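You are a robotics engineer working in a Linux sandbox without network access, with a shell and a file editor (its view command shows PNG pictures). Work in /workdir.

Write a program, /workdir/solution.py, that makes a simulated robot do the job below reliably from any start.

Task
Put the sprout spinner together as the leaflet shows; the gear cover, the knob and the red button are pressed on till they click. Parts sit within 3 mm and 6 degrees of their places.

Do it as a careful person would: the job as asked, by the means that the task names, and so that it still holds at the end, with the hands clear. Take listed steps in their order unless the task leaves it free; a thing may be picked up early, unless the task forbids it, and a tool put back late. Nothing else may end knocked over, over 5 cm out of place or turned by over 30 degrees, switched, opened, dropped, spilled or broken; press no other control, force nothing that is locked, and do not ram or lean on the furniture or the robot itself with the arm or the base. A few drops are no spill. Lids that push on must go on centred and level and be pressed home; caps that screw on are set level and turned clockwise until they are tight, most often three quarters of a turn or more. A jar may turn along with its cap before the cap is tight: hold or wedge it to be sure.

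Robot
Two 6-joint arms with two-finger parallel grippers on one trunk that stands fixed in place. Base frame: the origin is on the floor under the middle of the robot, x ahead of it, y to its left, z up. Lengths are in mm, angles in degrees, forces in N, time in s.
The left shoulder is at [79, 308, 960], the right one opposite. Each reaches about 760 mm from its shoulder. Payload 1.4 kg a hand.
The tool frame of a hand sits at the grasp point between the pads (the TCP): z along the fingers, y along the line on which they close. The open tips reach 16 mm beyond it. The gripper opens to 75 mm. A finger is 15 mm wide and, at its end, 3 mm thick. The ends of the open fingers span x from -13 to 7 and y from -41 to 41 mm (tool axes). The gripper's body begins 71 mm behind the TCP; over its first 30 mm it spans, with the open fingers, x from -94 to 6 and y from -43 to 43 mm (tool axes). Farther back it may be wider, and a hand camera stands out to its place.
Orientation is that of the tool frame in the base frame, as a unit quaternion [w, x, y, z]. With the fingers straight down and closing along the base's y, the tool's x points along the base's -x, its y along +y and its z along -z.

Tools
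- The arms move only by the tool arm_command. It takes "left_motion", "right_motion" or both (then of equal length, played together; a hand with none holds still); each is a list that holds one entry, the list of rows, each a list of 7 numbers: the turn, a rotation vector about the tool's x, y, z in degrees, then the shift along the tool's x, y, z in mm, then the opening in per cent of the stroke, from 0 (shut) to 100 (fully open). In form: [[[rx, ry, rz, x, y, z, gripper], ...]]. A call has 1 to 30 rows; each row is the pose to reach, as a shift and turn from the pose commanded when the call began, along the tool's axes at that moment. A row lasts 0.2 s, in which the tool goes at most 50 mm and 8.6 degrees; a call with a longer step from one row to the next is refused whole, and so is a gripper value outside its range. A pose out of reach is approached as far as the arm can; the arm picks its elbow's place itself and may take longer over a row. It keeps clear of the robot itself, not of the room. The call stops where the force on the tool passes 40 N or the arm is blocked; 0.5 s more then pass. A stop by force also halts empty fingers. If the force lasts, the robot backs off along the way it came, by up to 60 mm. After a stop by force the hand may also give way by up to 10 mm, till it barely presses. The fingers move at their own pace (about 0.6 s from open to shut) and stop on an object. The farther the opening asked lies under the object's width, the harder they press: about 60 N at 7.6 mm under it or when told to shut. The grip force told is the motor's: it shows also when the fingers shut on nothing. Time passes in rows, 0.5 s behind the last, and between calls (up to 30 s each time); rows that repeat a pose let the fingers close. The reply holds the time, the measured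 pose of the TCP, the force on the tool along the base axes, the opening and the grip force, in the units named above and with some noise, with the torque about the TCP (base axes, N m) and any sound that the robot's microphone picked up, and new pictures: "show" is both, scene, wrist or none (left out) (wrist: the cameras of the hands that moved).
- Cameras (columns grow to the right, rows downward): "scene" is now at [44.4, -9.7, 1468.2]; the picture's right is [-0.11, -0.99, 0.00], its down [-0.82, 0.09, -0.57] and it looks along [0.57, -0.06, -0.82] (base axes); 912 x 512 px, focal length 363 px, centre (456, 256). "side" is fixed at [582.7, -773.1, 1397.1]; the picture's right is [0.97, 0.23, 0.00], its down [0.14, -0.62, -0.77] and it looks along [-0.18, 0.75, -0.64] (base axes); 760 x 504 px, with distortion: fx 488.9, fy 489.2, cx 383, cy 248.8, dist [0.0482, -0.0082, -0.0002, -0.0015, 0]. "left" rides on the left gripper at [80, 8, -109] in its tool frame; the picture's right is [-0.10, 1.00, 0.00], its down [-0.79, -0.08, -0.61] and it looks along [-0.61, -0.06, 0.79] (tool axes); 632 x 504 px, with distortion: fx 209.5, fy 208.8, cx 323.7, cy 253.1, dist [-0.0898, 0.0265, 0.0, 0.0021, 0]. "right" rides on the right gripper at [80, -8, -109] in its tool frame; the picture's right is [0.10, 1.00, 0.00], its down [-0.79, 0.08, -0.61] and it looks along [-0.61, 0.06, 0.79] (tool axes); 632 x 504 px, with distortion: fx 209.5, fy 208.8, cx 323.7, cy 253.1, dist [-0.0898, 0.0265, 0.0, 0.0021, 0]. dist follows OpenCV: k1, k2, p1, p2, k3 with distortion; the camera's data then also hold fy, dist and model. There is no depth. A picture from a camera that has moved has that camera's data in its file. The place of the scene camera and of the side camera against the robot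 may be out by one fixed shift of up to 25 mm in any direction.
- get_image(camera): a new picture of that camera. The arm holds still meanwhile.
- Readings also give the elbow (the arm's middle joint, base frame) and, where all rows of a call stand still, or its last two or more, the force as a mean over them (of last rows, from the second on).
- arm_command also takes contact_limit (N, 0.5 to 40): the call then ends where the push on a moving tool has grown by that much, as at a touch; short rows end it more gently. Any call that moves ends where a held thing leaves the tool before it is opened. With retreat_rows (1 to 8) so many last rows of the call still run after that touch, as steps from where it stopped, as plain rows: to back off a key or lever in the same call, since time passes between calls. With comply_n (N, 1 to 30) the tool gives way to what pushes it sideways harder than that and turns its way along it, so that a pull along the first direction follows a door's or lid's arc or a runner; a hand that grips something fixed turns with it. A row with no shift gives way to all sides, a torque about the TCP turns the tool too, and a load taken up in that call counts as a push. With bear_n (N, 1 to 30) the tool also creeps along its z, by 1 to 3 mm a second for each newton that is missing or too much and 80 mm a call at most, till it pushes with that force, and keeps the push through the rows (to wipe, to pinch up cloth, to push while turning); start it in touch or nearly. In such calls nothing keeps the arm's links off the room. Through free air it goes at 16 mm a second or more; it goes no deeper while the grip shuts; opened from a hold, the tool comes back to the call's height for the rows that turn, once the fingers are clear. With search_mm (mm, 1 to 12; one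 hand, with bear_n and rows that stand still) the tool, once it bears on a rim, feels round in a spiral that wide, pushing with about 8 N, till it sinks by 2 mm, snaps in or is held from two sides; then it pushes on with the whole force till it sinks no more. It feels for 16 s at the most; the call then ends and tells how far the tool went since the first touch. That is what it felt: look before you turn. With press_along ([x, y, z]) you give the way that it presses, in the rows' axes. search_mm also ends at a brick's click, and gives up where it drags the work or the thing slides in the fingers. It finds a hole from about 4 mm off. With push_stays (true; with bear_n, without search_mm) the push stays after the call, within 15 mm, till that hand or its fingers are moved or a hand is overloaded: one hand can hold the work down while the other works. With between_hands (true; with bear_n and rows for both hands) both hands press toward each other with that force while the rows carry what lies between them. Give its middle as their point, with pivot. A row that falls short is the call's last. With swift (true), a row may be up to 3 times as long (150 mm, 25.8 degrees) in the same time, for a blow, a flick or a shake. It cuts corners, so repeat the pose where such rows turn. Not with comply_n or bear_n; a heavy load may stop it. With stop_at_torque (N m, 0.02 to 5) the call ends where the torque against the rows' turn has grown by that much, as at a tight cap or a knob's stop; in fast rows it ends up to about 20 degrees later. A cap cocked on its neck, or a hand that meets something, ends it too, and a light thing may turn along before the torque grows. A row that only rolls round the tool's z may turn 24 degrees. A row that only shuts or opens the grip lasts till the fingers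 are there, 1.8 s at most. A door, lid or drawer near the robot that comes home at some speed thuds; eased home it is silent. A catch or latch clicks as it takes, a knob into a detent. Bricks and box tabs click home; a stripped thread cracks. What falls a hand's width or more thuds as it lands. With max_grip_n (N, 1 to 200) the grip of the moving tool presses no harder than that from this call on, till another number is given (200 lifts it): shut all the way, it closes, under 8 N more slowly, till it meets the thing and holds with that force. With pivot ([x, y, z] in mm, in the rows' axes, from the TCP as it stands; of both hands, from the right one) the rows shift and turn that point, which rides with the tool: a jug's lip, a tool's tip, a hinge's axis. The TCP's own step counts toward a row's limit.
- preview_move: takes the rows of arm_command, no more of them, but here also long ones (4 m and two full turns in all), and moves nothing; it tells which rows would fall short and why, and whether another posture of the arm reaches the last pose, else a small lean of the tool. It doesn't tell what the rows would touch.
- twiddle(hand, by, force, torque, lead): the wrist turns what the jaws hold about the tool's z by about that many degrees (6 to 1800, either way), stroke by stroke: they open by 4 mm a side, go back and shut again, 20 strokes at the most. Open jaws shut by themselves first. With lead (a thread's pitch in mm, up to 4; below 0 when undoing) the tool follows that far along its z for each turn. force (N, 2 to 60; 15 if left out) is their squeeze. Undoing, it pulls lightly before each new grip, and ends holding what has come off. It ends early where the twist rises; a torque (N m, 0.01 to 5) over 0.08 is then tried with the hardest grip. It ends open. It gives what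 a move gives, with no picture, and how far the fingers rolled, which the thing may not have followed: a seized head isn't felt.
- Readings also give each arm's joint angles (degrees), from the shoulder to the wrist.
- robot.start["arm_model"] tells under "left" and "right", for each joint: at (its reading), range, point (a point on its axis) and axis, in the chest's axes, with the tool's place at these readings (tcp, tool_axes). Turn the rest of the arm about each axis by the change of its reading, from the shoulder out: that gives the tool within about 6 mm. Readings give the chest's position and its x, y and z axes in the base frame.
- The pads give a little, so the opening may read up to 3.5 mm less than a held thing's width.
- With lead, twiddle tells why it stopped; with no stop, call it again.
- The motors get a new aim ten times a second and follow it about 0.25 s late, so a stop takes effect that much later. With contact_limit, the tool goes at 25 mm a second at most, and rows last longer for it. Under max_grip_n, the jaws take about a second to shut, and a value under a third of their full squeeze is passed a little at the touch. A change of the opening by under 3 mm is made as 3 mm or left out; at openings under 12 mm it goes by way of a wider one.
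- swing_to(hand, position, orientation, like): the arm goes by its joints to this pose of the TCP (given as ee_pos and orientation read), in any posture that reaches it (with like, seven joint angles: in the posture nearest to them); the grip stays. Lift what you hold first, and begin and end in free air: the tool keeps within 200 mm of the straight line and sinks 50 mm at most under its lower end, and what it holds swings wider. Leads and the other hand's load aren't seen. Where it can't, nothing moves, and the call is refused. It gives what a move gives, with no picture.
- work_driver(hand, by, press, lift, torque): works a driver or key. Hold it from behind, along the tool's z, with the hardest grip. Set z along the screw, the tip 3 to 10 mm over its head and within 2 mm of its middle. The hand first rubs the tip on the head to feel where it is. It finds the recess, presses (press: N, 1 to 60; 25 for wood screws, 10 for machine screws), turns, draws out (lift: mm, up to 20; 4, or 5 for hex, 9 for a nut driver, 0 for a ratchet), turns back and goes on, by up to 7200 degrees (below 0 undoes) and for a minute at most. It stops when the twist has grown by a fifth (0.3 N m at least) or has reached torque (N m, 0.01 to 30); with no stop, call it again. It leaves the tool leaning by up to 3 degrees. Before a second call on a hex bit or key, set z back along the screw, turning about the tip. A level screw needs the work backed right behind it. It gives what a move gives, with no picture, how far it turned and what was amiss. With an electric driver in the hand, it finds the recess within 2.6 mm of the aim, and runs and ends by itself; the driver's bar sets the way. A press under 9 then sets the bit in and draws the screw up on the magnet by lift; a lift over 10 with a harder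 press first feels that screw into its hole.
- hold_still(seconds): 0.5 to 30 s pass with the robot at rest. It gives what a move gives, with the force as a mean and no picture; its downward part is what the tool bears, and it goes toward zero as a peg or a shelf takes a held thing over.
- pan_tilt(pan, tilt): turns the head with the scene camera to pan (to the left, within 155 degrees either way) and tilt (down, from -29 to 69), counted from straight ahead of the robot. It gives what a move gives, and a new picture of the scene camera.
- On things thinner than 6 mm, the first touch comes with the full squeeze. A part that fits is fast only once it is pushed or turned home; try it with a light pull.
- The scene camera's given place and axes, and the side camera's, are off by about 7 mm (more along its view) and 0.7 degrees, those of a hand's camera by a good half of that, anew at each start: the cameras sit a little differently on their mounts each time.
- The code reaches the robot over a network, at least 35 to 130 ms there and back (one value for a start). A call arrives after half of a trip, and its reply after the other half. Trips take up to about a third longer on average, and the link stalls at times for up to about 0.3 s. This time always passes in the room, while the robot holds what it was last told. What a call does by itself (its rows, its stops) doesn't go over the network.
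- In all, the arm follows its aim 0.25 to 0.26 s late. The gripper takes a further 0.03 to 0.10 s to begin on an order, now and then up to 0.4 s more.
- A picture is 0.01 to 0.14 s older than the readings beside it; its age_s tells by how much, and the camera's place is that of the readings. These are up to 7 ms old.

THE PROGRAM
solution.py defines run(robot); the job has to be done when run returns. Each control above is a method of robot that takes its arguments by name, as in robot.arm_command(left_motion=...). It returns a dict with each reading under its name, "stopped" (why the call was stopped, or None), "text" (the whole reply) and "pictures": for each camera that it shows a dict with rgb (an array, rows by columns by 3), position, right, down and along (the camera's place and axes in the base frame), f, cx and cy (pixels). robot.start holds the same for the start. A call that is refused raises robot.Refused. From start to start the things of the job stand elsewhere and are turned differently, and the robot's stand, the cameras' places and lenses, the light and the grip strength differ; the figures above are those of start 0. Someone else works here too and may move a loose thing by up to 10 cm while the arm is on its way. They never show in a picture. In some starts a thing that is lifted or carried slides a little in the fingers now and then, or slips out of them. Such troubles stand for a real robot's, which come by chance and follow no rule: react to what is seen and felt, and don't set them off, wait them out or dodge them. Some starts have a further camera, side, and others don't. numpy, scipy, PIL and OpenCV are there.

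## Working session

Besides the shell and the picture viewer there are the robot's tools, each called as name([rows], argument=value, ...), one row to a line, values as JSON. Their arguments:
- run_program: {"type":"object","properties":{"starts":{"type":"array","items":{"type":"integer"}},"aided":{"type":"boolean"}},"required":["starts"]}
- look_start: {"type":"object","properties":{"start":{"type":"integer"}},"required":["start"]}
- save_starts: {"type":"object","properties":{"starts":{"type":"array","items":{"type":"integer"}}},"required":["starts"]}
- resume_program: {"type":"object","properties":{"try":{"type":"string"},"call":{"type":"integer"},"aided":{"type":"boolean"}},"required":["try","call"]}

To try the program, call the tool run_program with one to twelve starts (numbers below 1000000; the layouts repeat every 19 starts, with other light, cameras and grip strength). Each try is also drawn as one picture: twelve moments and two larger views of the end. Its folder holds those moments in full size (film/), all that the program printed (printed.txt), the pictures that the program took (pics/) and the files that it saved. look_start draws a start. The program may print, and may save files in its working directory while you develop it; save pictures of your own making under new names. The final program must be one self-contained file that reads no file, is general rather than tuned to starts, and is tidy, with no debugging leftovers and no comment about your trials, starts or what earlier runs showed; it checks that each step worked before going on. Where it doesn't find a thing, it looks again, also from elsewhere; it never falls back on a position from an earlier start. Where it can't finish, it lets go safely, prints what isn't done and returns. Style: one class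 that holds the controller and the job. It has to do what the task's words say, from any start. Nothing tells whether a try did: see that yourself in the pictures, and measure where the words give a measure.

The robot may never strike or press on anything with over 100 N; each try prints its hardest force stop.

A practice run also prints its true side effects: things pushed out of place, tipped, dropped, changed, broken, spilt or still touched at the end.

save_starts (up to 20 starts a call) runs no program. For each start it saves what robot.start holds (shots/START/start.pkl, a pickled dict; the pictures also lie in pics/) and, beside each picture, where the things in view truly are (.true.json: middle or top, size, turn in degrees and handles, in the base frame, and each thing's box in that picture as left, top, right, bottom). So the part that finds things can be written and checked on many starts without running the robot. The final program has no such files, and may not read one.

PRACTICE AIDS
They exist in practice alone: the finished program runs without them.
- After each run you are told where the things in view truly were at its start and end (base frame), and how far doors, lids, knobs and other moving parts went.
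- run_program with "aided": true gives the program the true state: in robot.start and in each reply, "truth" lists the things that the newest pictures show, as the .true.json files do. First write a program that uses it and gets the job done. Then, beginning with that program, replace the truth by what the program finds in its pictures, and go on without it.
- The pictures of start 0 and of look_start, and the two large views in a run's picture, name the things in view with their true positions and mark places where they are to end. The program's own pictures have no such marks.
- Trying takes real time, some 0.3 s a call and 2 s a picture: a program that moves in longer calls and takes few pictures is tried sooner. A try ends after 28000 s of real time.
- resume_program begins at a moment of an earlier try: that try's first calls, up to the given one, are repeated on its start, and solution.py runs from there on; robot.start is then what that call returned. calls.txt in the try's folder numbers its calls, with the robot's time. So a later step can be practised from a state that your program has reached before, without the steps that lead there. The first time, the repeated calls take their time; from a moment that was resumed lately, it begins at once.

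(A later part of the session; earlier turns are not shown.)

```bash
cd /workdir && ls; ls tries 2>/dev/null | tail -5; cat lg.sh; cat src/b_parts.py | sed -n 1,159p
```

```text
__pycache__
a.out
b.out
ba.py
bare0.pkl
bare1.pkl
build.py
chk.py
cmp.py
consts.py
core.py
crop.py
dev.py
dev0.py
dev1.py
devwrap.py
e1.py
ed.py
ev.py
final.py
final_023.py
idents
kin.py
lg.sh
lib0.py
m1.py
m2.py
m3.py
m4.py
m5.py
mfit.py
mkid.py
models.py
mont.py
old
par.json
pics
pv.py
runs
shapes.py
shots
smoke.sh
smoke2.sh
solution.py
src
src_015
src_018
src_019
src_020
src_022
src_023
start0
t1.py
t10.py
t11.py
t12.py
t13.py
t14.py
t15.py
t16.py
t17.py
t18.py
t19.py
t2.py
t20.py
t21.py
t22.py
t23.py
t24.py
t25.py
t26.py
t27.py
t28.py
t29.py
t3.py
t30.py
t31.py
t32.py
t33.py
t34.py
t35.py
t36.py
t37.py
t38.py
t39.py
t4.py
t40.py
t41.py
t42.py
t43.py
t44.py
t45.py
t5.py
t50.py
t51.py
t52.py
t53.py
t6.py
t7.py
t8.py
t9.py
tbare.py
tid.py
tplan.py
tr.py
tsim.py
ttumble.py
unused.py
v
vis.py
viz.py
# lg.sh RUN START from to [pattern to drop]
awk -v a=$3 -v b=$4 '$1>=a && $1<=b' runs/$1_start$2/log.txt | grep -v -E "${5:-track|spin}" | sed 's/  */ /g; s/ lag .*//' | cut -c1-${W:-150}


# ---------------------------------------------------------------- the parts (origin: the middle of the foot)

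WHITE, TABLE, WOOD, BLACK = (185, 185, 183), (170, 170, 165), (155, 118, 78), (30, 30, 30)
COLOURS = {"white": WHITE, "green": (85, 135, 25), "yellow": (170, 122, 15), "red": (160, 16, 14), "grey": (60, 62, 68)}
BOARD = np.array([150.0, 400.0, 16.0])
RING = lathe([(5.6, 0), (13.8, 0), (13.8, 15.6), (5.6, 15.6)], at=(-85, -130))
PAD = np.array([0.5, 0, 10])
HOLD = [("tool", float, (4, 4)), ("width", float), ("opening", float), ("cost", float), ("firm", bool)]
SMALL_PITCH, LARGE_PITCH = 360 / 10, 360 / 22
SHAFT_PLAY = 4.8


def grips(face, width, gaps, spins, across=(1, 0, 0), x=0.0, cost=0.0, spare=14.0, firm=True):
    """Tool poses that pinch a part from every side along an upright line, the tips a gap short of the face's far end."""
    y = unit(across)
    line, found = unit(UP - y * y[2]), []
    for side, pitch, short in product((-1, 1), range(0, 360, 10), gaps):
        z = rot(y * pitch * DEG) @ -line
        R, from_above = np.c_[np.cross(side * y, z), side * y, z], z @ line < 1e-6
        lowest = 6 * abs(z @ line) + 6.5 * abs(R[:, 0] @ line)
        pad = x * np.eye(3)[0] + line * (face[0] + short + lowest if from_above else face[1] - short - lowest)
        found += [(pose(rz(spin)) @ pose(R, pad - R @ PAD), width, min(width + spare, 75.0), cost + (short - gaps[0]) / 4, firm)
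                  for spin in spins]
    return found


def make_part(solids, tint, cell, holds, spot, key=None, square=None, clear=(), symmetry=None, shading=0.45, lies=(0,)):
    """spot: radius, height and length of its patch of colour; key, square: solids that tell its turn, and the turns to try;
    lies: the tilts at which it rests."""
    shape = make_shape(solids, COLOURS[tint], cell, shading=shading)
    cloud = edge_points([*solids, *clear], 2.5)[0]
    filled = np.argwhere(shape.grid)
    centre = (shape.low + shape.high) / 2
    key, square = (mark and (make_shape(solids, COLOURS[tint], cell, mark[0]), mark[1]) for mark in (key, square))
    return Record(shape=shape, tint=tint, holds=np.array(holds, HOLD), spot=spot, symmetry=symmetry, centre=centre, cloud=cloud,
                  radius=norm(cloud - centre).max(), hull=cloud[ConvexHull(cloud).vertices], key=key, square=square, lies=lies,
                  inner=shape.low + cell * filled[np.random.RandomState(0).randint(len(filled), size=200)],
                  field=make_field([*solids, *clear], 1.5 if cell > 0.55 else 1.0))


def make_parts():
    half, whole = range(0, 180, 15), range(0, 360, 15)
    lugs = [solid for s in (-1, 1) for solid in (box(s * 74.4, s * 97, -12, 12, 72.3, 75.8),
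                                                 rod(2.9, 75.8, 86.8, (s * 86.3, 0), bevel=1.3))]
    ears = [solid for s in (-1, 1) for solid in (box(s * 74, s * 86.4, -7.1, 7.1, 0, 4), rod(10, 0, 4, (s * 86.4, 0)),
                                                 rod(3.4, 0, 4, (s * 86.4, 0), cut=True))]
    posts = [rod(3.75, 4, 14.2, (32, 0), bevel=0.7), rod(3.8, 4, 11.2, (-46.7, 0), bevel=0.7),
             *[box(-12, 43.7, s * 29.8, s * 32.4, 4, 8.1) for s in (-1, 1)]]
    socket = cube(8.9, 9, 19, cut=True)
    small_teeth, small_shaft = cog(10, 7.75, 11.8, 3.6, 1.1, 12.7, 20.9, 1), peg((5.6, 0), (8, 1.3), (8, 7.4))
    large_teeth, large_shaft = cog(22, 19.4, 23.85, 3.2, 0.7, 0, 8, 1.2, LARGE_PITCH / 2), peg((10, 19.6), (10, 28.5), (8, 30))
    cover_hole = [rod(7.7, 12, 16, (10, 0), cut=True), rod(8, 13.2, 14.71, (10, 0), cut=True)]
    return {
        "bowl": make_part(
            [rod(64, 0, 2.7), rod(14, 2.7, 6.8), rod(5, 6.8, 18, bevel=1.5), *lugs], "white", 0.8,
            grips((52, 76), 3, (2, 9), whole, across=(1, 0, -0.145), x=62.5, spare=20), (62, 3),
            key=(lugs, range(-90, 90, 4)), clear=[lathe([(61, 3), (64, 0), (75, 76), (72, 76)])], symmetry=180),
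        "basket": make_part(
            [lathe([(5.3, 0), (50.2, 0), (62.6, 54.3), (59.4, 54.3), (47.3, 4), (9.1, 4), (9.1, 13), (5.3, 13)])], "green", 0.8,
            grips((3.9, 12.9), 18, (2, 3.2), half)
            + grips((36, 55.7), 3, (2, 8), whole, across=(1, 0, -0.232), x=48.4, cost=4, spare=20, firm=False), (62, 35, 26)),
        "plate": make_part(
            [lathe([(0, 0), (58.5, 0), (58.5, 6), (63, 6), (63, 9), (11, 9), (11, 19), (0, 19)]), socket],
            "grey", 0.6, grips((9, 19), 22, (2.2, 3.5), half), (60, 8),
            square=([socket], range(-45, 45, 3)), symmetry=90),
        "lid": make_part(
            [lathe([(7, 0), (75.5, 0), (75.5, 15), (72.4, 15), (72.4, 4), (7, 4)]), *ears, *posts], "white", 0.5,
            grips((4, 15), 3, (2.2,), whole, x=74, spare=16), (73, 8),
            key=(ears + posts, range(-180, 180, 4)), symmetry=360),
        "small gear": make_part(
            [*small_teeth, rod(5.9, 7.4, 12.7), small_shaft], "yellow", 0.25,
            grips((12.7, 21), 22.8, (0.9,), range(18, 180, 36)) + grips((12.7, 21), 23.8, (0.9,), range(0, 180, 36), cost=2),
            (11, 16), key=(small_teeth, range(-18, 18, 4)), square=([small_shaft], SMALL_PITCH * np.arange(-2, 3)), symmetry=180),
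        "large gear": make_part(
            [*large_teeth, rod(6.9, 7.6, 19.6), large_shaft, rod(4, 0, 11, cut=True)], "yellow", 0.3,
            grips((7.6, 19.6), 14, (2.2, 4), half) + grips((-3, 11), 47.5, (1,), half, cost=4, firm=False), (22, 8),
            key=(large_teeth, range(-8, 8, 2)), square=([large_shaft], LARGE_PITCH * np.arange(-5, 6)), symmetry=180),
        "gear cover": make_part(
            [*slab(39.9, 28.9, 5.8, 0, 13.2), box(-39.9, 39.9, -28.8, 28.8, 13.2, 14.7), box(-36, 36, -25, 25, 0, 13.2, cut=True),
             *cover_hole], "green", 0.4,
            grips((0, 15), 58, (7,), (90,), spare=17)
            + [hold for x in (-24, 24) for hold in grips((0, 15), 58, (4,), (0,), (0, 1, 0), x, 5, 17, firm=False)], (30, 12, 22),
            key=(cover_hole, (0, 180)), symmetry=360, shading=0.08),
        "crank": make_part(
            [rod(12, 0, 11.1), box(0, 44, -6.8, 6.8, 5.1, 11), rod(10, 5.1, 11, (44, 0)),
             rod(3.9, 0, 23, (44, 0), bevel=1.1), cube(10.9, 0, 11.1, cut=True)], "grey", 0.3,
            grips((0, 11), 24, (2.2, 4), range(45, 136, 15))
            + grips((0, 11), 13.6, (2.2, 4), (0,), across=(0, 1, 0), x=22, cost=1)
            + grips((0, 14), 66, (1,), (0,), x=21, cost=4, firm=False), (10, 9, 44), symmetry=360, lies=(0, 90, 119)),
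        "knob": make_part(
            [lathe([(4, 0), (8.5, 0), (11, 12.2), (11.5, 21.4), (7.2, 26), (0, 26), (0, 12), (4, 12)])], "green", 0.3,
            grips((6, 26), 23, (4, 8), half), (11, 14), shading=0.08),
        "button": make_part(
            [lathe([(4, 0), (10, 0), (10, 12.5), (6, 14.4), (0, 15), (0, 9), (4, 9)])], "red", 0.3,
            grips((0, 15), 20, (2.5, 4.5), half), (9, 8), shading=0.08),
    }


def seat(on, at, entry, down, twist=0, click=False, droop=0):
    """Where a part belongs on another, how high over that it first meets it and last catches, and how far to twist it."""
    return Record(on=on, T=shift(*at), entry=entry, down=down, twist=twist, click=click, droop=droop)


SQUARES = {"plate": (19, 30), "small gear": (8, 60), "large gear": (27, 55)}
TURNED_AS = {"lid": "plate", "crank": "large gear"}
HIDDEN_BY = {"basket": "lid", "plate": "lid", "small gear": "gear cover", "large gear": "crank"}
SEATS = {
    "basket": seat("bowl", (0, 0, 7), 11, 5),
    "plate": seat("bowl", (0, 0, 55), 6, 2.7),
    "lid": seat("bowl", (0, 0, 76), 11, 5),
    "small gear": seat("lid", (0, 0, -8.4), 7, 3.2, twist=24),
    "large gear": seat("lid", (32, 0, 4), 10, 4.5, twist=10),
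    "gear cover": seat("lid", (22, 0, 4.4), 17, 2.5, click=True),
    "crank": seat("large gear", (0, 0, 19.6), 10.4, 4.7, twist=14, droop=7),
    "knob": seat("crank", (44, 0, 11), 12, 5, click=True),
    "button": seat("lid", (-46.7, 0, 4), 7.2, 3.2, click=True),
}


# ---------------------------------------------------------------- the hand (tool frame)

FINGER = [(16, -6, 3), (8, -11, 4), (0, -18, 5), (-14, -30, 7.6), (-37, -50, 17), (-60, -70, 28)]
SIGHT = np.linspace((12, 0, -8, 3), (80, 0, -109, 3), 20)


def finger_shape(side):
    """A finger as it hides things, from its rows of height, front edge and thickness."""
    rows = [[(x, side * y, z + 1.5) for x in (front - 1.5, 8.5) for y in (-0.8, thick + 1.5)] for z, front, thick in FINGER]
    return Record(corners=np.vstack(rows), **vars(make_shape([hull(a + b) for a, b in zip(rows, rows[1:])], BLACK, 0.8)))


def hand_cloud(*openings):
    """Points on the hand and wrist, each with the room that it needs, while the fingers go between these openings."""
    heights, fronts, thicks = np.array(FINGER[::-1], float).T
    points = []
    for z in (16, 13.5, 11, 8, 5, 1.5, -2, -6, -10, -15, -20, -26, -32, -39, -46, -53, -60):
        front, thick, room = np.interp(z, heights, fronts), np.interp(z, heights, thicks), np.clip((4 - z) / 16, 0, 4)
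        faces = [opening / 2 + 0.3 for opening in openings] + [max(openings) / 2 + thick]
        points += [(x, side * y, z, room) for x in np.linspace(front, 7, 5) for y in faces for side in (-1, 1)]
    points += [(x, y, z, 7) for x in np.linspace(-94, 6, 7) for y in np.linspace(-43, 43, 6) for z in (-68, -100)]
    points += [(-44 + 42 * np.cos(t), 42 * np.sin(t), z, 10) for t in np.arange(10) * np.pi / 5 for z in (-130, -165, -200)]
    points += [(x, 0, -124, 14) for x in (10, 28, 46, 64)] + [(88, y, -120, 25) for y in (-8, 8)]
    return np.array(points)


def finger_edges(opening):
    """The fingers' outline as the hand's own camera sees it against a wall, each line with the finger on its right."""
    tip, knee, root = (6.1, 2.86, 13.46), (6.3, 7.59, -13.76), (6.6, 19.2, -42)
    rear, front, far = (5, 0.3, 14), (-7.7, -0.05, 11.5), (-50.25, 2.44, -36.9)
    P, tangent = [], []
    for a, b, n in ((knee, tip, 16), (root, knee, 16), (front, far, 16), (rear, front, 3), (tip, rear, 2)):
        for side in (-1, 1):
            u, v = (np.add([a, b], (0, opening / 2, 0)) * (1, side, 1))[::-side]
            P.append(u + np.outer(np.linspace(0.12, 0.88, n), v - u))
            tangent += [unit(v - u)] * n
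    return Record(P=np.vstack(P), tangent=np.array(tangent), filters=np.full((len(tangent), 3), -0.2),
                  trust=np.full(len(tangent), 2.0))
```

```bash
cd /workdir && cat runs/0{15,16,17,18,19,20,21,22,23}_start*/printed.txt 2>/dev/null | grep -E "^the |^no |^not done|^a " | sed 's/[0-9.]\+//g' | sort | uniq -c | sort -rn | head -70; ls runs | awk -F_ '{print $1}' | uniq -c | tail -12
```

```text
      8 the bowl is not to be seen
      6 no free way for the right hand
      2 the small gear is not in the hand as it should be
      2 the right arm was stopped: stopped in row  (right hand): the held thing left the tool; the commanded pose is now the measured one
      2 not done: the small gear is not on its seat
      2 not done: the plate is not on its seat
      2 not done: the lid is not on its seat
      2 not done: the large gear is not on its seat
      2 not done: the knob is not on its seat
      2 not done: the gear cover is not on its seat
      2 not done: the crank is not on its seat
      2 not done: the button is not on its seat
      2 not done: the basket is not on its seat
      1 the small gear is no longer where it was
      1 the right hand has met something
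      1 the crank is no longer where it was
      1 012
      6 013
      5 014
      8 015
      1 016
      1 017
      1 018
     12 019
      1 020
     12 021
     12 022
     12 023
```

```bash
cd /workdir && cat src/c_vision.py; cat ed.py; cat dev.py
```

```text
# ---------------------------------------------------------------- pictures

DARK = 25.0
COLOUR_METRIC = np.linalg.inv(0.3 ** 2 + 0.12 ** 2 * np.eye(3))
EDGE_NOISE = 0.7


def make_view(picture):
    axes = np.array([picture["right"], picture["down"], picture["along"]], float).T
    return Record(image=cv2.GaussianBlur(picture["rgb"].astype(np.float32), (0, 0), 0.6),
                  focal=np.array([picture["f"], picture.get("fy", picture["f"])]),
                  centre=np.array([picture["cx"], picture["cy"]]),
                  dist=np.array(picture.get("dist", np.zeros(5)), float),
                  told=pose(square_up(axes), picture["position"]))


def project(view, X):
    """Pixels of points in the camera's frame."""
    x, y = np.moveaxis(X[..., :2] / np.maximum(X[..., 2:], 1), -1, 0)
    k1, k2, p1, p2, k3 = view.dist
    r = np.minimum(x * x + y * y, 8)
    g = 1 + r * (k1 + r * (k2 + r * k3))
    bent = [x * g + 2 * p1 * x * y + p2 * (r + 2 * x * x), y * g + p1 * (r + 2 * y * y) + 2 * p2 * x * y]
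    return np.stack(bent, -1) * view.focal + view.centre


def rays(view, pixels):
    pixels = np.asarray(pixels, float)
    X = np.concatenate([(pixels - view.centre) / view.focal, np.ones(pixels.shape[:-1] + (1,))], -1)
    for _ in range(12):
        X[..., :2] += 0.8 * (pixels - project(view, X)) / view.focal
    return unit(X)


def sample(image, pixels):
    pixels = np.asarray(pixels, np.float32)
    return cv2.remap(image, pixels[..., 0], pixels[..., 1], cv2.INTER_LINEAR, borderMode=cv2.BORDER_REPLICATE)


def in_picture(view, X, margin=6):
    u, (rows, columns) = project(view, X), view.image.shape[:2]
    return (X[..., 2] > 15) & (u > margin).all(-1) & (u < (columns - margin, rows - margin)).all(-1)


def expected_edges(view, shape, T, others, up, limit=420):
    """The edges of a shape at T that the camera sees, and the step in colour that each should show.

    others holds (shape, pose) of what may stand before or behind it; all is in the camera's frame.
    """
    eye = inv(T)[:3, 3]
    P, tangent, N, bend = contours(shape, eye)
    chosen = np.nonzero(in_picture(view, apply(T, P)))[0]
    chosen = chosen[::1 + len(chosen) // (3 * limit)]
    start = P[chosen] + N[chosen] * 1.6 * shape.cell
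    chosen = chosen[np.isinf(first_hit(shape, start, np.broadcast_to(eye, start.shape)))]
    whole = len(chosen)
    for other, at in others:
        X = apply(inv(at) @ T, P[chosen] + N[chosen] * 0.4 + unit(eye - P[chosen]) * 3.0)
        chosen = chosen[np.isinf(first_hit(other, X, np.broadcast_to(inv(at)[:3, 3], X.shape)))]
    shown = len(chosen) / max(whole, 1)
    chosen = chosen[np.linspace(0, len(chosen) - 1, min(len(chosen), limit)).astype(int)]
    P, tangent, N, bend = P[chosen], tangent[chosen], N[chosen], bend[chosen, None]
    sight = unit(P - eye)
    right = np.cross(sight, tangent)
    clear = norm(right) > 0.35
    right = unit(right)
    across = np.cross(N, tangent)
    start = P + (N * 0.7 + right * np.sign((right * N).sum(1))[:, None]) * 1.6 * shape.cell
    depth, behind = np.full(len(P), 1.0), np.tile(TABLE, (len(P), 1)).astype(float)
    for other, at in [(shape, T), *others]:
        to = inv(at) @ T
        hit = first_hit(other, apply(to, start), apply(to, start + 300 * sight))
        behind[hit < depth] = other.colour * (0.75 if other is shape else 0.9)
        depth = np.minimum(depth, hit)
    colours = [behind.copy(), behind.copy()]
    for side in (-1, 1):
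        normal = N * np.cos(bend) + side * across * np.sin(bend)
        spread = side * across * np.cos(bend) - N * np.sin(bend)
        lit = shape.colour * (1 - shape.shading * np.minimum(1 - normal @ (T[:3, :3].T @ up), 1.3))[:, None]
        facing, on_right = (normal * sight).sum(1) < -0.03, (spread * right).sum(1) > 0
        colours[1][facing & on_right] = lit[facing & on_right]
        colours[0][facing & ~on_right] = lit[facing & ~on_right]
    step = np.log(colours[1] + DARK) - np.log(colours[0] + DARK)
    filters = step @ COLOUR_METRIC
    contrast = (filters * step).sum(1)
    good = clear & (contrast > 0.12)
    return Record(P=P[good], tangent=tangent[good], filters=(filters / (contrast[:, None] + 1e-9))[good],
                  trust=np.minimum(np.sqrt(contrast[good]) / 1.5, 1), shown=shown)


def edge_slopes(view, edges, T):
    """Pixels and normals of the edges, and how far a nudge of T moves each along its normal."""
    X = apply(T, edges.P)
    u = project(view, X)
    t = unit(project(view, X + 0.2 * edges.tangent @ T[:3, :3].T) - u)
    n = np.c_[-t[:, 1], t[:, 0]]
    G = np.stack([((project(view, X + 0.01 * e) - u) * n).sum(1) / 0.01 for e in np.eye(3)], 1)
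    return u, n, np.c_[G, np.cross(X - T[:3, 3], G)]


def edge_response(view, edges, u, n, reach):
    """For each edge and each half pixel across it: the step found there, as a share of the expected one."""
    offsets = np.arange(-reach - 1, reach + 1.01, 0.5)
    line = u[:, None] + offsets[:, None] * n[:, None]
    along = np.c_[n[:, 1], -n[:, 0]][:, None]
    colour = sum(sample(view.image, line + a * along) for a in (-0.7, 0.7)) / 2 + DARK
    if reach > 3:
        level = (np.log(colour) * edges.filters[:, None]).sum(2)
    else:
        level = (colour * (edges.filters / colour.mean(1))[:, None]).sum(2)
    return 1.6 * (level[:, 4:] - level[:, :-4])


def fit_edges(view, edges, T, prior, covariance, search=True):
    """The pose near the prior at which the edges lie on the picture's, with what the picture tells of it."""
    stiffness = np.linalg.inv(covariance)
    if search:
        spread, dice = np.linalg.cholesky(covariance), np.random.RandomState(0)
        for scale in (1.0, 0.55, 0.3, 0.15):
            u, n, J = edge_slopes(view, edges, T)
            pixels = scale * np.median(norm(J @ spread))
            if pixels < 0.45:
                break
            few, reach = slice(None, None, 1 + len(u) // 220), int(np.clip(3.5 * pixels, 4, 24))
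            found = np.clip(edge_response(view, edges, u, n, reach)[few], 0, 0.7) * edges.trust[few, None]
            found = cv2.GaussianBlur(found.astype(np.float32), (0, 1), 0.3 + 0.5 * pixels)
            tries = np.vstack([np.zeros(6), dice.randn(900, 6) @ spread.T * scale * 1.2])
            at = np.clip(np.rint((tries @ J[few].T + reach) * 2), 0, 4 * reach).astype(int)
            off = tries + gap(T, prior)
            score = found[np.arange(len(found)), at].mean(1) - 0.0015 * ((off @ stiffness) * off).sum(1)
            T = nudge(T, tries[score.argmax()])
    for width in (1.5, 1.0, 0.7, 0.7):
        u, n, J = edge_slopes(view, edges, T)
        found, offsets = edge_response(view, edges, u, n, 3), np.arange(-2.5, 2.6, 0.5)
        a, b, c = found[:, :-2], found[:, 1:-1], found[:, 2:]
        merit = np.where((b > a) & (b >= c) & (b > 0.08), np.minimum(b, 1) * np.exp(-(offsets / width) ** 2 / 4), 0)
        best = (np.arange(len(u)), merit.argmax(1))
        miss = (offsets + 0.25 * (a - c) / np.minimum(a - 2 * b + c, -1e-6))[best]
        strength = np.where(merit[best] > 0, np.clip(b[best] / 0.4 - 0.2, 0, 1), 0)
        step = np.zeros(6)
        for _ in range(3):
            left = miss - J @ step
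            weight = edges.trust * strength / (1 + (left / (0.6 * width)) ** 2) ** 2
            told = J.T @ (J * weight[:, None]) / EDGE_NOISE ** 2
            pull = J.T @ (weight * miss) / EDGE_NOISE ** 2
            step = np.linalg.solve(told + stiffness, pull - stiffness @ gap(T, prior))
        T = nudge(T, step)
    agree = edges.trust * strength * np.exp(-(miss - J @ step) ** 2 / 1.0)
    return Record(T=T, told=told, pull=pull - told @ step, quality=agree.sum() / edges.trust.sum())


def edge_support(view, edges, T, blur):
    """How much of the expected steps the picture shows within about blur pixels of the edges."""
    u, n, _ = edge_slopes(view, edges, T)
    found = np.clip(edge_response(view, edges, u, n, 4), 0, 0.7)
    near = np.exp(-0.5 * (np.arange(-4, 4.1, 0.5) / blur) ** 2)
    return (found @ near / near.sum() * edges.trust).sum(), edges.trust.sum()


def white_level(image):
    """The colour that walls and the table have in this camera."""
    pixels = image[::6, ::6].reshape(-1, 3) + 4
    bright, warm = pixels.mean(1), pixels[:, 0] / pixels[:, 2]
    chosen = (bright > np.percentile(bright, 55)) & (pixels.max(1) < 258)
    return np.median(pixels[chosen & (warm <= np.percentile(warm[chosen], 60))], 0)


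def tint_masks(image, white):
    """The pixels of each colour. Grey plastic is bluer than a shadow, by a measure that the light on the wood gives."""
    level = np.log(image / white.astype(np.float32) + 0.06)
    a, b, bright = level[..., 0] - level[..., 1], level[..., 1] - level[..., 2], (image / white).mean(2)
    wood, plain = (a > 0.09) & (b > a) & (b > 0.2) & (b < 0.62), (abs(a + 0.02) < 0.13) & (abs(b) < 0.18)
    lit = wood & (bright > 0.4)
    warmth, tan = (np.median((a + b)[lit]), np.median(b[lit])) if lit.sum() > 2000 else (0.55, 0.35)
    dark = plain & (bright > 0.07) & (bright < 0.55)
    grey = dark & (cv2.dilate(tidy(dark & (a + b < 1.4 * np.clip(warmth, 0.47, 0.6) - 0.75), 2), np.ones((7, 7), np.uint8)) > 0)
    yellow = (a > 0.05) & (a < 0.7) & (b > max(0.62, 1.9 * tan))
    return {"green": (a < -0.04) & (b > 0.3), "yellow": yellow, "red": a > np.clip(3 * bright + 0.2, 0.5, 0.8), "wood": wood,
            "grey": grey, "white": plain & ~grey & (bright > 0.42), "shade": plain & ~grey & (bright <= 0.42),
            "warm": (a > 0.03) & (b > 0.4 * tan) & (b < 0.62) & (bright > 0.15)}


def tidy(mask, size):
    """A mask without its specks."""
    return cv2.morphologyEx(mask.astype(np.uint8), cv2.MORPH_OPEN, np.ones((size, size), np.uint8))


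def fit_board(view, T, covariance):
    """A rough pose of the board: all wood lies within its outline, and little of the white table."""
    _, labels, stats, _ = cv2.connectedComponentsWithStats(tidy(view.tints["wood"], 3))
    wood, spread = (labels > 0) & (stats[:, 4] > 0.3 * stats[1:, 4].max(initial=0))[labels], np.linalg.cholesky(covariance)
    blurred = cv2.GaussianBlur(wood.astype(np.float32), (0, 0), 7)
    chance = (0.03 + 4 * blurred * (1 - blurred)).ravel().astype(float)
    row, column = np.divmod(np.random.RandomState(0).choice(wood.size, 2500, p=chance / chance.sum()), wood.shape[1])
    sights, worth = rays(view, np.c_[column, row]), (wood - 0.6 * view.tints["white"] - 0.2 * view.tints["shade"])[row, column]

    def misfit(x, blur):
        at, out = nudge(T, spread @ x), np.inf
        eye, ray = inv(at)[:3, 3], sights @ at[:3, :3]
        for level in (0, -BOARD[2]):
            far = (eye[2] - level) / np.maximum(-ray[:, 2:], 0.02)
            slope = np.hypot(1, ray[:, :2] / np.maximum(-ray[:, 2:], 0.02))
            out = np.minimum(out, ((abs(eye + far * ray)[:, :2] - BOARD[:2]) / (far * slope)).max(1) * view.focal[0])
        return x @ x - abs(worth) @ np.log(0.2 + expit(-np.sign(worth) * out / blur))

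    x = np.zeros(6)
    for blur in (24, 12, 6, 3, 1.5):
        x = minimize(misfit, x, args=(blur,), options={"maxiter": 25, "eps": 1e-4}).x
    return nudge(T, spread @ x)


def patch_scores(view, mask, board, on_board, radius, height, length=0):
    """Places on the table, and how well a round or oblong patch of the mask shows at each."""
    x, y = np.meshgrid(np.arange(-260.0, 300, 2), np.arange(-640.0, 640, 2))
    places = np.stack([x, y, 0 * x], -1)
    pixels = project(view, apply(board, places + height * UP))
    top, motley = (sample(m.astype(np.float32), pixels) for m in (mask, tidy(~np.any(list(view.tints.values()), 0), 2)))
    if on_board:
        top *= (abs(x) < BOARD[0] - 6) & (abs(y) < BOARD[1] - 6)
    u, v = 2 * np.mgrid[-50:51, -50:51]
    scores = []
    for t in np.arange(0, 180, 22.5 if length else 180) * DEG:
        r = np.hypot(np.maximum(abs(u * np.cos(t) + v * np.sin(t)) - length / 2, 0), v * np.cos(t) - u * np.sin(t))
        disc, around = r < radius, (r > radius + 7) & (r < radius + 22)
        scores.append(cv2.filter2D(top, -1, (disc / disc.sum() - 0.8 * around / around.sum()).astype(np.float32)))
    score = np.max(scores, 0) - cv2.GaussianBlur(motley, (0, 0), 10)
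    return places, np.where((x > -BOARD[0] - 25) & (x < BOARD[0] + 20) & (abs(y) < 570), score, -1)


def outline_planes(view, mask, centre, radius):
    """Normals of planes through the camera that touch the patch of the mask nearest to centre, or None."""
    size = view.focal[0] * radius / norm(centre)
    joined = cv2.morphologyEx(mask.astype(np.uint8), cv2.MORPH_CLOSE, np.ones((3, 3), np.uint8))
    solid = cv2.morphologyEx(joined, cv2.MORPH_OPEN, np.ones((2, 2), np.uint8))
    _, labels, stats, middles = cv2.connectedComponentsWithStats(solid)
    off = norm(middles - project(view, centre)) / (size + 25)
    merit = np.where(off < 1.5, np.minimum(stats[:, 4] / size ** 2, 1) * np.exp(-off ** 2), 0)[1:]
    if not len(merit) or merit.max() < 0.08:
        return None
    corners = cv2.convexHull(np.argwhere(labels == 1 + merit.argmax())[:, ::-1].astype(np.float32))[:, 0]
    sights = rays(view, corners - 0.5 + 0.3 * unit(corners - corners.mean(0)))
    axis = unit(sights.mean(0))
    t = np.arange(24) * np.pi / 12
    out = np.c_[np.cos(t), np.sin(t), 0 * t] @ turn_onto(UP, axis).T
    return unit(out - np.outer(((sights / (sights @ axis)[:, None]) @ out.T).max(0), axis))


def fit_outlines(part, normals, offsets):
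    """Poses at which the part touches these planes (normal . x = offset), each with its misfit in mm."""
    corners = part.hull[::1 + len(part.hull) // 160]

    def misfit(R):
        reach = offsets - np.concatenate([(normals @ some @ corners.T).max(2) for some in np.array_split(R, 1 + len(R) // 200)])
        weight = np.ones_like(reach)
        for _ in range(3):
            A = normals.T * weight[:, None]
            p = np.linalg.solve(A @ normals + 1e-6 * np.eye(3), A @ reach[..., None])[..., 0]
            weight = 1 / (1 + (reach - p @ normals.T) ** 2)
        return -np.log(weight).mean(1), p

    n = np.arange(150)
    height, about = 1 - 2 * n / 149, n * 2.39996
    ups = np.c_[np.sqrt(1 - height ** 2) * np.cos(about), np.sqrt(1 - height ** 2) * np.sin(about), height]
    spins = range(0, 360, 15) if part.symmetry == 360 else [0]
    R = np.array([turn_onto(UP, up) for up in ups])[:, None] @ np.array([rz(spin) for spin in spins])
    R, dice, found = R.reshape(-1, 3, 3), np.random.RandomState(0), []
    cost = misfit(R)[0]
    for k in range(6):
        best = R[cost.argmin() if k else cost[:len(spins)].argmin()]
        like = (R * best).sum((1, 2)) > 2.5 if part.symmetry == 360 else R[:, :, 2] @ best[:, 2] > 0.75
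        cost[like] = np.inf
        for scale in (7, 4, 2, 1):
            tries = Rotation.from_rotvec(np.vstack([np.zeros(3), dice.randn(40, 3)]) * scale * DEG).as_matrix() @ best
            value, p = misfit(tries)
            best, entry = tries[value.argmin()], (np.sqrt(value.min()), pose(tries[value.argmin()], p[value.argmin()]))
        found.append(entry)
    return sorted(found, key=lambda entry: entry[0])
import re,textwrap
def sub(f,a,b,n=1):
    s=open('src/'+f).read(); assert s.count(a)>=1,(f,a); assert n!=1 or s.count(a)==1,(f,'many',a); open('src/'+f,'w').write(s.replace(a,b))
def put(f,new,after=None):
    "replace def by name (or add after def `after`)"
    s=open('src/'+f).read(); new=new.strip('\n')+'\n'; m=re.match(r'( *)def (\w+)\(',new); ind,name=m.groups()
    def span(name):
        m=re.search(r'^%sdef %s\(.*\n(?:(?:%s .*)?\n)*'%(ind,name,ind),s,re.M); assert m,(f,name)
        return m.start(),m.start()+len(m.group().rstrip('\n'))+1
    if after: a,b=span(after); s=s[:b]+('\n' if ind else '\n\n')+new+s[b:]
    else: a,b=span(name); s=s[:a]+new+s[b:]
    open('src/'+f,'w').write(s)
def drop(f,name,ind='    '):
    s=open('src/'+f).read(); m=re.search(r'^%sdef %s\(.*\n(?:(?:%s .*)?\n)*'%(ind,name,ind),s,re.M); assert m,(f,name)
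    open('src/'+f,'w').write(s[:m.start()]+s[m.end():])
"dev wrapper: logs replies and belief; not part of the final program"
import os,sys,time,pickle,copy,traceback,json
os.environ['OMP_NUM_THREADS']=os.environ['OPENBLAS_NUM_THREADS']='1'
import core; from core import *
NAMES={'bowl':'spinner bowl','basket':'spinner basket','plate':'drive plate','lid':'spinner lid','small gear':'small gear','large gear':'large gear','gear cover':'gear cover','crank':'spinner crank','knob':'crank knob','button':'brake button','board':'spinner board'}
D6=np.r_[1,1,1,[1/DEG]*3]
def ps(T): return '(%.1f %.1f %.1f y%.1f t%.1f)'%(*T[:3,3],heading(T[:3,0]),angle(T[:3,2],UP))
class Tap:
    def __init__(s,r,log): s.r=r; s.start=vars(r).get('first',r.start); s.n=vars(r).get('n0',0); s.f=open('calls.pkl','wb'); s.Refused=r.Refused; s.log=log; s.keep('start',{'n0':s.n},s.start)
    def keep(s,k,kw,o):
        o=dict(o); o['pictures']={c:{**p,'rgb':cv2.imencode('.png',p['rgb'],[cv2.IMWRITE_PNG_COMPRESSION,1])[1]} for c,p in (o.get('pictures') or {}).items()}
        pickle.dump((k,kw,o),s.f); s.f.flush()
    def __getattr__(s,k):
        def f(**kw):
            o=getattr(s.r,k)(**kw); s.n+=1; s.keep(k,kw,o)
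            s.truth={t['name']:t for t in o['truth']} if o.get('truth') else vars(s).get('truth',{})
            extra=[l for l in o['text'].split('\n') if l and not l.startswith(('t:','left_','right_','chest','head pan','left joints','right joints','stops so far','taken','truth'))]
            if extra or o['stopped']: s.log('   !!',o['stopped'],extra)
            return o
        return f
def records(folder):
    f=open(folder+'/calls.pkl','rb')
    while True:
        try: k,kw,o=pickle.load(f)
        except EOFError: return
        for p in o['pictures'].values(): p['rgb']=cv2.imdecode(p['rgb'],1)
        yield k,kw,o
class End(BaseException): pass
class Replay:
    Refused=RuntimeError
    def __init__(s,folder): s.it=records(folder); s.start=next(s.it)[2]; s.n=0
    def __getattr__(s,k):
        def f(**kw):
            r=next(s.it,None); s.n+=1
            if r is None or r[0]!=k: raise End('%d %s'%(s.n,k))
            return r[2]
        return f
class Enough(BaseException): pass
class Dev(Assembler):
    hold={'tool':np.eye(4)}
    def __init__(s,robot,out='log.txt',tap=True):
        s.out=open(out,'w'); s.robot=robot=Tap(robot,s.log) if tap else robot; s.t0=time.process_time(); s.depth=0; s.snaps=open('snaps.pkl','wb') if tap else None
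        super().__init__(robot); core.print=s.say
    def log(s,*a): print('%3d'%s.robot.n,*a,file=s.out,flush=True)
    limit=12
    def say(s,*a):
        s.log('>>>',*a); print(s.robot.n,*a); s.limit-=1
        if s.limit==0: raise Enough()
    def state(s):
        return copy.deepcopy(dict(P=s.P.astype(np.float32).astype(float),nodes=s.nodes,known=s.known,placed=s.placed,white=s.white,arms=s.arms,clicked=s.clicked))
    def dump(s,tag,**k):
        if s.snaps: pickle.dump(dict(tag=tag,n=s.robot.n,state={**s.state(),'P':s.P},**k),s.snaps); s.snaps.flush()
    def shoot(s,c):
        v=super().shoot(c); v.n=s.robot.n; s.dump('view',camera=c,frame=v.frame); return v
    def track(s,v,name,slip=None):
        before=s.at(name,v.frame); s._fits=[]; f=super().track(v,name,slip)
        if not s.depth:
            s.log('     track',v.side,name,'OK' if f else 'NO',' | '.join('-' if not g else 'q%.2f c%.2f s%.0f d%s'%(g.quality,g.cover,g.surprise,np.round(gap(g.T,before)*D6,1)) for g in s._fits))
        return f
    def match(s,*a):
        f=super().match(*a)
        if hasattr(s,'_fits'): s._fits.append(f and copy.copy(f))
        return f
    def calibrate_mount(s,side):
        f=super().calibrate_mount(side); s.log('mount',side,round(f.quality,2),s.nodes[side+' camera'].value[:3,3])
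    def find_board(s,v):
        r=super().find_board(v); s.log('board',v.side,r,ps(s.at('board')),s.joint_errors(v.side)/DEG if v.side in SIDES else ''); return r
    def spot(s,v,name,*a):
        p=super().spot(v,name,*a); s.log('spot',name,None if p is None else apply(s.at('board'),p).round()); return p
    def settle(s,side,goal,point,tol):
        n=s.robot.n; super().settle(side,goal,point,tol); s.log('   settle',s.robot.n-n,'miss %.2f'%s.miss(side,goal,point),'dz %.1f'%(s.at(side)-goal)[2,3],'lag',s.arms[side].lag/DEG)
    def rel(s,side):
        name=s.arms[side].held
        if name in SEATS and SEATS[name].on in s.known:
            T,J=s.relative(name,SEATS[name].on); return '%s sd %s'%(ps(inv(SEATS[name].T)@T),(np.sqrt(np.diag(J@s.P@J.T))*D6).round(1))
        return ''
    def glide(s,side,way,pace,**k):
        z=s.at(side)[2,3]; super().glide(side,way,pace,**k); s.log('   glide %.1f went %.1f'%(way[2],s.at(side)[2,3]-z),'over %.1f'%s.overdrive(side),'F',s.arms[side].force,s.rel(side).split(' sd')[0] if norm(s.at(side)[:2,3]-s.at('bowl')[:2,3])<90 else '')
    def descend(s,side,*a):
        r=super().descend(side,*a); s.log('   descend left %.1f'%r); return r
    def grip(s,side,o,**k):
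        super().grip(side,o,**k); s.log('   grip',o,'w',s.arms[side].width,'f',s.reply[side+'_gripper_force'])
    def take(s,name,plan): s.log('TAKE',name); s.hold=plan.hold; s.dump('take',name=name,plan=plan); super().take(name,plan)
    def insert(s,side,T): s.log('INSERT',s.arms[side].held); s.dump('insert',side=side,T=T); super().insert(side,T)
    def turn_by(s,views,name,mark):
        sq=mark is s.parts[name].square
        if sq: s.dump('square',name=name,views=[(v.n,v.side,v.frame) for v in views])
        sc=super().turn_by(views,name,mark); o=np.argsort(-sc)[:4]; s.log('   square' if sq else '   spin',name,np.array(mark[1])[o],sc[o].round(3),ps(s.at(name)))
    def identify(s,views,name,place):
        s.dump('identify',name=name,place=place,views=[(v.n,v.side,v.frame) for v in views])
        s.depth+=1; t=time.process_time(); r=super().identify(views,name,place); s.depth-=1
        s.log('IDENT',name,round(r,2),ps(s.at(name)) if r else '','%.1fs'%(time.process_time()-t)); return r
    def showplan(s,tag,name,p,t):
        if p:
            H=s.at(name)@p.hold['tool']; E=p.goal@p.hold['tool']
            s.log(tag,name,p.side,'cost %.1f'%p.cost,'pitch %.0f/%.0f yaw %.0f/%.0f'%(angle(H[:3,2],-UP),angle(E[:3,2],-UP),heading(H[:3,1])-90,heading(E[:3,1])-90),'w',p.hold['width'],'to',ps(p.goal),'%.1fs'%(time.process_time()-t))
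        else: s.log(tag,name,None)
        return p
    def plan(s,name,goals,**k):
        t=time.process_time(); s.dump('plan',name=name); return s.showplan('PLAN',name,super().plan(name,goals,**k),t)
    def plan_lying(s,side,name,*a):
        t=time.process_time(); return s.showplan('LYING',name,super().plan_lying(side,name,*a),t)
    def swivel(s,side,axis,spins):
        super().swivel(side,axis,spins); s.log('   swivel %.0f %.0f'%(abs(spins).max(),spins[-1]),'over %.1f'%s.overdrive(side),s.rel(side).split(' sd')[0])
    def press(s,side,f):
        super().press(side,f); s.log('   press',f,sorted(s.clicked),'over %.1f'%s.overdrive(side),s.rel(side).split(' sd')[0])
    def stir(s,side,d,f):
        super().stir(side,d,f); s.log('   stir',d.round(1),f,'over %.1f'%s.overdrive(side),s.rel(side).split(' sd')[0])
    def regain(s,side):
        if s.arms[side].unsure:
            b=s.arms[side].aim-s.arms[side].q; super().regain(side); s.log('   regain',b/DEG,(s.arms[side].aim-s.arms[side].q)/DEG)
    def see_load(s,side,v):
        r=super().see_load(side,v)
        s.log('   load',s.arms[side].held,bool(r),(gap(s.at(s.arms[side].held,side),inv(s.hold['tool']))*D6).round(1),'w',s.arms[side].width,s.rel(side).split(' sd')[0] if norm(s.at(side)[:2,3]-s.at('bowl')[:2,3])<90 else ''); return r
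    def work_in(s,side,a):
        s.dump('work',side=side); n=s.robot.n; s.used=[]; name=s.arms[side].held; r=super().work_in(side,a); s.log('WORK',name,a,r,s.robot.n-n,'h %.1f'%s.height(name)); return r
    def check_seated(s,side,name):
        r=super().check_seated(side,name); s.log('SEATED',name,bool(r),ps(inv(SEATS[name].T)@s.at(name,SEATS[name].on)),'bowl',ps(s.at('bowl')))
        for k in ('lid','large gear','crank',name):
            t=vars(s.robot).get('truth',{}).get(NAMES[k]); t and s.log('   TRUE',{a:b for a,b in t.items() if a!='box'})
        return r
    def fit(s,name): s.log('FIT',name); s.dump('fit',name=name); return super().fit(name)
    def find_stack(s): s.log('STACK'); super().find_stack(); s.log('STACK found',ps(s.at('bowl')))
    def point_crank(s,side):
        a=heading(s.at('crank','lid')[:,0]); super().point_crank(side); s.log('   point %.1f -> %.1f'%(a,heading(s.at('crank','lid')[:,0])))
    def finish(s):
        import resource
        s.log('END',{k:ps(s.at(k)) for k in s.known},'cpu %.0f rss %.0f'%(time.process_time()-s.t0,resource.getrusage(0).ru_maxrss/1e3)); print('placed',len(s.placed),'calls',s.robot.n)
def go(robot,f=None):
    A=Dev(robot)
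    try: f(A) if f else A.run()
    except Enough: pass
    except Exception: A.limit=9; A.say(traceback.format_exc()[-700:])
    A.finish()
def snaps(folder):
    f=open(folder+'/snaps.pkl','rb')
    while True:
        try: yield pickle.load(f)
        except EOFError: return
class Again:
    def __init__(s,r,first,n): s.r=r; s.first=first; s.n0=n
    def __getattr__(s,k): return getattr(s.r,k)
def resume(robot,cases):
    "cases: {(folder,n): f(A,snap)}; picks the one whose reply is robot.start"
    for (folder,n),f in cases.items():
        folder='/workdir/runs/'+folder; it=records(folder); _,kw,first=next(it); o=None
        for k,(_,_,r) in enumerate(it,kw.get('n0',0)+1):
            if 'left_ee_pos' in r: o=r
            if k==n: last=r; break
        if 'left_ee_pos' in robot.start and norm(np.subtract(o['left_ee_pos']+o['right_ee_pos'],robot.start['left_ee_pos']+robot.start['right_ee_pos']))<6 or 'left_ee_pos' not in robot.start: break
    else: raise SystemExit('no case')
    A=Dev(Again(robot,first,n)); S=list(snaps(folder)); sn=([x for x in S if x['n']==n] or [x for x in S if x['n']==n+1][:1])[-1]
    for k,v in sn['state'].items(): setattr(A,k,v)
    A.hold=next((a.hold for a in A.arms.values() if a.held and hasattr(a,'hold')),A.hold)
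    A.reply={**o,**robot.start}; A.read(A.reply); A.views=[]
    try: f(A,sn)
    except Enough: pass
    except Exception: A.limit=9; A.say(traceback.format_exc()[-700:])
    A.finish()
```

```bash
cd /workdir && grep -h ">>>" runs/01[2-9]_start*/log.txt runs/02[0-2]_start*/log.txt | sed 's/^ *[0-9]* >>> //; s/[0-9.]\+//g' | cut -c1-100 | sort | uniq -c | sort -rn | head -40; echo; for f in runs/01[2-9]_start*/log.txt runs/02[0-2]_start*/log.txt; do awk -v f=$f '/TAKE/{t=$3" "$4} />>>.*(left the tool|not in the hand)/{print f, $1, t}' $f; done
```

```text
     31 the gear cover does not go onto its seat
     22 the left arm was stopped: stopped in row  (left hand): the arm was blocked; the commanded pose is no
     17 the bowl is no longer where it was
     14 the small gear is no longer where it was
     12 the small gear is not to be seen
      9 the crank is not to be seen
      9 the crank does not seem to sit right
      8 the bowl is not to be seen
      8 no way to take the small gear
      8 no free way for the right hand
      7 the button is not in the hand as it should be
      7 a place is out of sight
      6 the right arm was stopped: stopped in row  (right hand): the arm was blocked (hand on something outs
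      6 the fingers did not close on the crank
      6 no way to take the basket
      5 the right arm was stopped: stopped in row  (right hand): the arm was blocked; the commanded pose is 
      4 the small gear is not in the hand as it should be
      4 the gear cover is no longer where it was
      4 not done: the small gear
      3 the small gear does not sit right
      3 the gear cover is not to be seen
      3 the fingers did not close on the small gear
      3 not done: the gear cover is not on its seat
      3 not done: the crank is not on its seat
      2 the lid is no longer where it was
      2 the gear cover does not sit right
      2 not done: the gear cover
      2 not done: the crank
      2 not done: the basket
      1 the right hand has met something
      1 the right arm was stopped: stopped in row  (right hand): the force on the tool passed its limit at  
      1 the lid does not sit right
      1 the left hand has met something
      1 the left arm was stopped: stopped in row  (left hand): the held thing left the tool; the commanded p
      1 the left arm was stopped: stopped in row  (left hand): the force on the tool passed its limit at  N 
      1 the left arm was stopped: out of reach
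      1 the fingers met something on their way to the button
      1 the fingers did not close on the basket
      1 the crank does not go onto its seat
      1 the button does not go onto its seat

runs/014_start1/log.txt 62 small gear
runs/014_start10/log.txt 44 basket 
runs/019_start13/log.txt 62 bowl 
runs/019_start20/log.txt 433 button 
runs/019_start23/log.txt 418 button 
runs/019_start23/log.txt 435 button 
runs/021_start40/log.txt 175 small gear
runs/021_start44/log.txt 201 small gear
runs/021_start44/log.txt 299 small gear
runs/021_start56/log.txt 391 button 
runs/021_start56/log.txt 420 button 
runs/022_start63/log.txt 400 button 
runs/022_start70/log.txt 378 button 
```

```bash
cd /workdir && bash lg.sh 019 13 50 110 | head -60; echo; bash lg.sh 014 10 36 70 | head -40
```

```text
 50 grip 0 w 3.4 f 55.8
 50 load bowl True [-4.1 1. -0.5 0. -1.1 2.8] w 3.4 
 51 glide 22.0 went 7.8 over -13.2 F [-0.4 1.2 -2.7] 
 52 glide 5.0 went 2.8 over -15.4 F [-0.3 -0.3 -2.5] 
 53 glide 5.0 went 5.1 over -15.3 F [ 1. -0.3 -2.5] 
 53 load bowl True [-3.8 0.7 -0.8 0.2 -0.7 2.9] w 3.4 
 54 load bowl True [ 5.8 2.9 -5.5 -1.2 6. 4. ] w 2.2 
 60 settle 6 miss 5.97 dz 8.3
 61 glide -16.9 went -11.6 over 5.3 F [-6.5 -0.5 14.9] 
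 62 !! stopped in row 4 (left hand): the held thing left the tool; the commanded pose is now the measured one ['stopped in row 4 (left hand): the held
 62 >>> the left arm was stopped: stopped in row 4 (left hand): the held thing left the tool; the commanded pose is now the measured one
 63 regain [0. 0. 0. 0. 0. 0.] [ 0.04 -0.01 0.03 -0.01 0.01 0.04]
 66 IDENT bowl 0 1.3s
 68 spot bowl None
 69 spot bowl None
 70 !! None ['heard: thud']
 70 spot bowl [609. 375. 798.]
 72 IDENT bowl 0 0.8s
 74 spot bowl [515. 409. 798.]
 77 IDENT bowl 0.25 (518.3 401.1 754.1 y-55.4 t0.3) 0.9s
 77 PLAN bowl left cost 0.5 pitch 22/22 yaw -70/-45 w 3.0 to (484.0 -5.3 753.9 y-30.0 t0.0) 0.1s
 77 TAKE bowl
 82 settle 4 miss 0.82 dz 0.3
 85 settle 2 miss 0.67 dz -0.7
 86 glide -15.1 went -12.6 over 2.5 F [0.1 0.8 1. ] 
 87 glide -2.4 went -2.4 over 2.5 F [0.2 0.8 1.6] 
 87 descend left -0.8
 88 grip 0 w 0.0 f 43.6
 88 load bowl True [-8.9 -4.8 -1.5 2.4 -9.3 -2. ] w 0.0 
 89 glide 21.4 went 13.7 over -7.3 F [-0.6 0. -1.7] 
 90 glide 5.0 went 4.0 over -8.2 F [-0.6 0.2 -1.2] 
 90 load bowl True [ 1.6 -0.6 -4.9 -0.3 0.7 -2.1] w 0.0 
 92 load bowl False [ 1.6 -0.6 -4.9 -0.3 0.6 -2.1] w 0.0 
 94 settle 2 miss 0.41 dz -0.9
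 95 glide -14.8 went -13.4 over 1.4 F [0.4 0.4 0.4] 
 96 glide -1.4 went -1.5 over 1.4 F [-0.1 -0.1 1. ] 
 96 descend left -0.9
 97 grip 14.0 w 14.1 f 0.0
 98 glide 29.3 went 20.8 over -10.2 F [-0.1 0.2 -0.5] 
 99 glide 5.0 went 5.1 over -10.1 F [ 0.1 -0.2 -0.8] 
102 IDENT bowl 0 1.3s
104 spot bowl [509. 395. 798.]
106 IDENT bowl 0.26 (510.5 398.9 758.6 y-53.5 t3.3) 0.8s
106 PLAN bowl left cost 0.4 pitch 16/13 yaw 6/30 w 3.0 to (483.8 -5.4 754.2 y-30.0 t0.0) 0.1s
106 TAKE bowl
108 settle 1 miss 0.39 dz -0.9
109 >>> the bowl is no longer where it was

 37 lower 18.1 behind 1.7 over 1.7 F [0.7 1.1 0.4] 
 38 grip 0 w 16.4 f 56.8
 38 load basket [ 0.67 -0.46 -0.91 0.74 -0.52 -0.28] w 16.4 
 39 load basket [ 0.68 -0.55 -1.14 0.63 -0.93 -0.12] w 16.4 
 39 INSERT basket
 41 load basket [ 0.72 -0.48 -1.26 0.51 -1.05 -0.07] w 16.4 (0.4 0.4 28.1 y150.0 t0.6) sd [0.3 0.4 0.4 0.3 0.3 2.5]
 43 settle 2 miss 0.31 dz -0.1
 44 load basket [ 0.73 -0.49 -1.27 0.5 -1.04 -0.07] w 16.4 (-0.3 0.6 15.1 y149.9 t0.3) sd [0.3 0.4 0.3 0.3 0.2 2.5]
 44 >>> the basket is not in the hand as it should be
 44 >>> not done: the basket
 45 grip 28.4 w 28.4 f 0.1
 47 END {'gear cover': '(460.3 204.4 758.5 y85.9 t0.0)', 'small gear': '(440.2 -101.5 758.7 y0.4 t0.0)', 'large gear': '(477.2 -251.3 758.7 y0.4 t0.0)
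```

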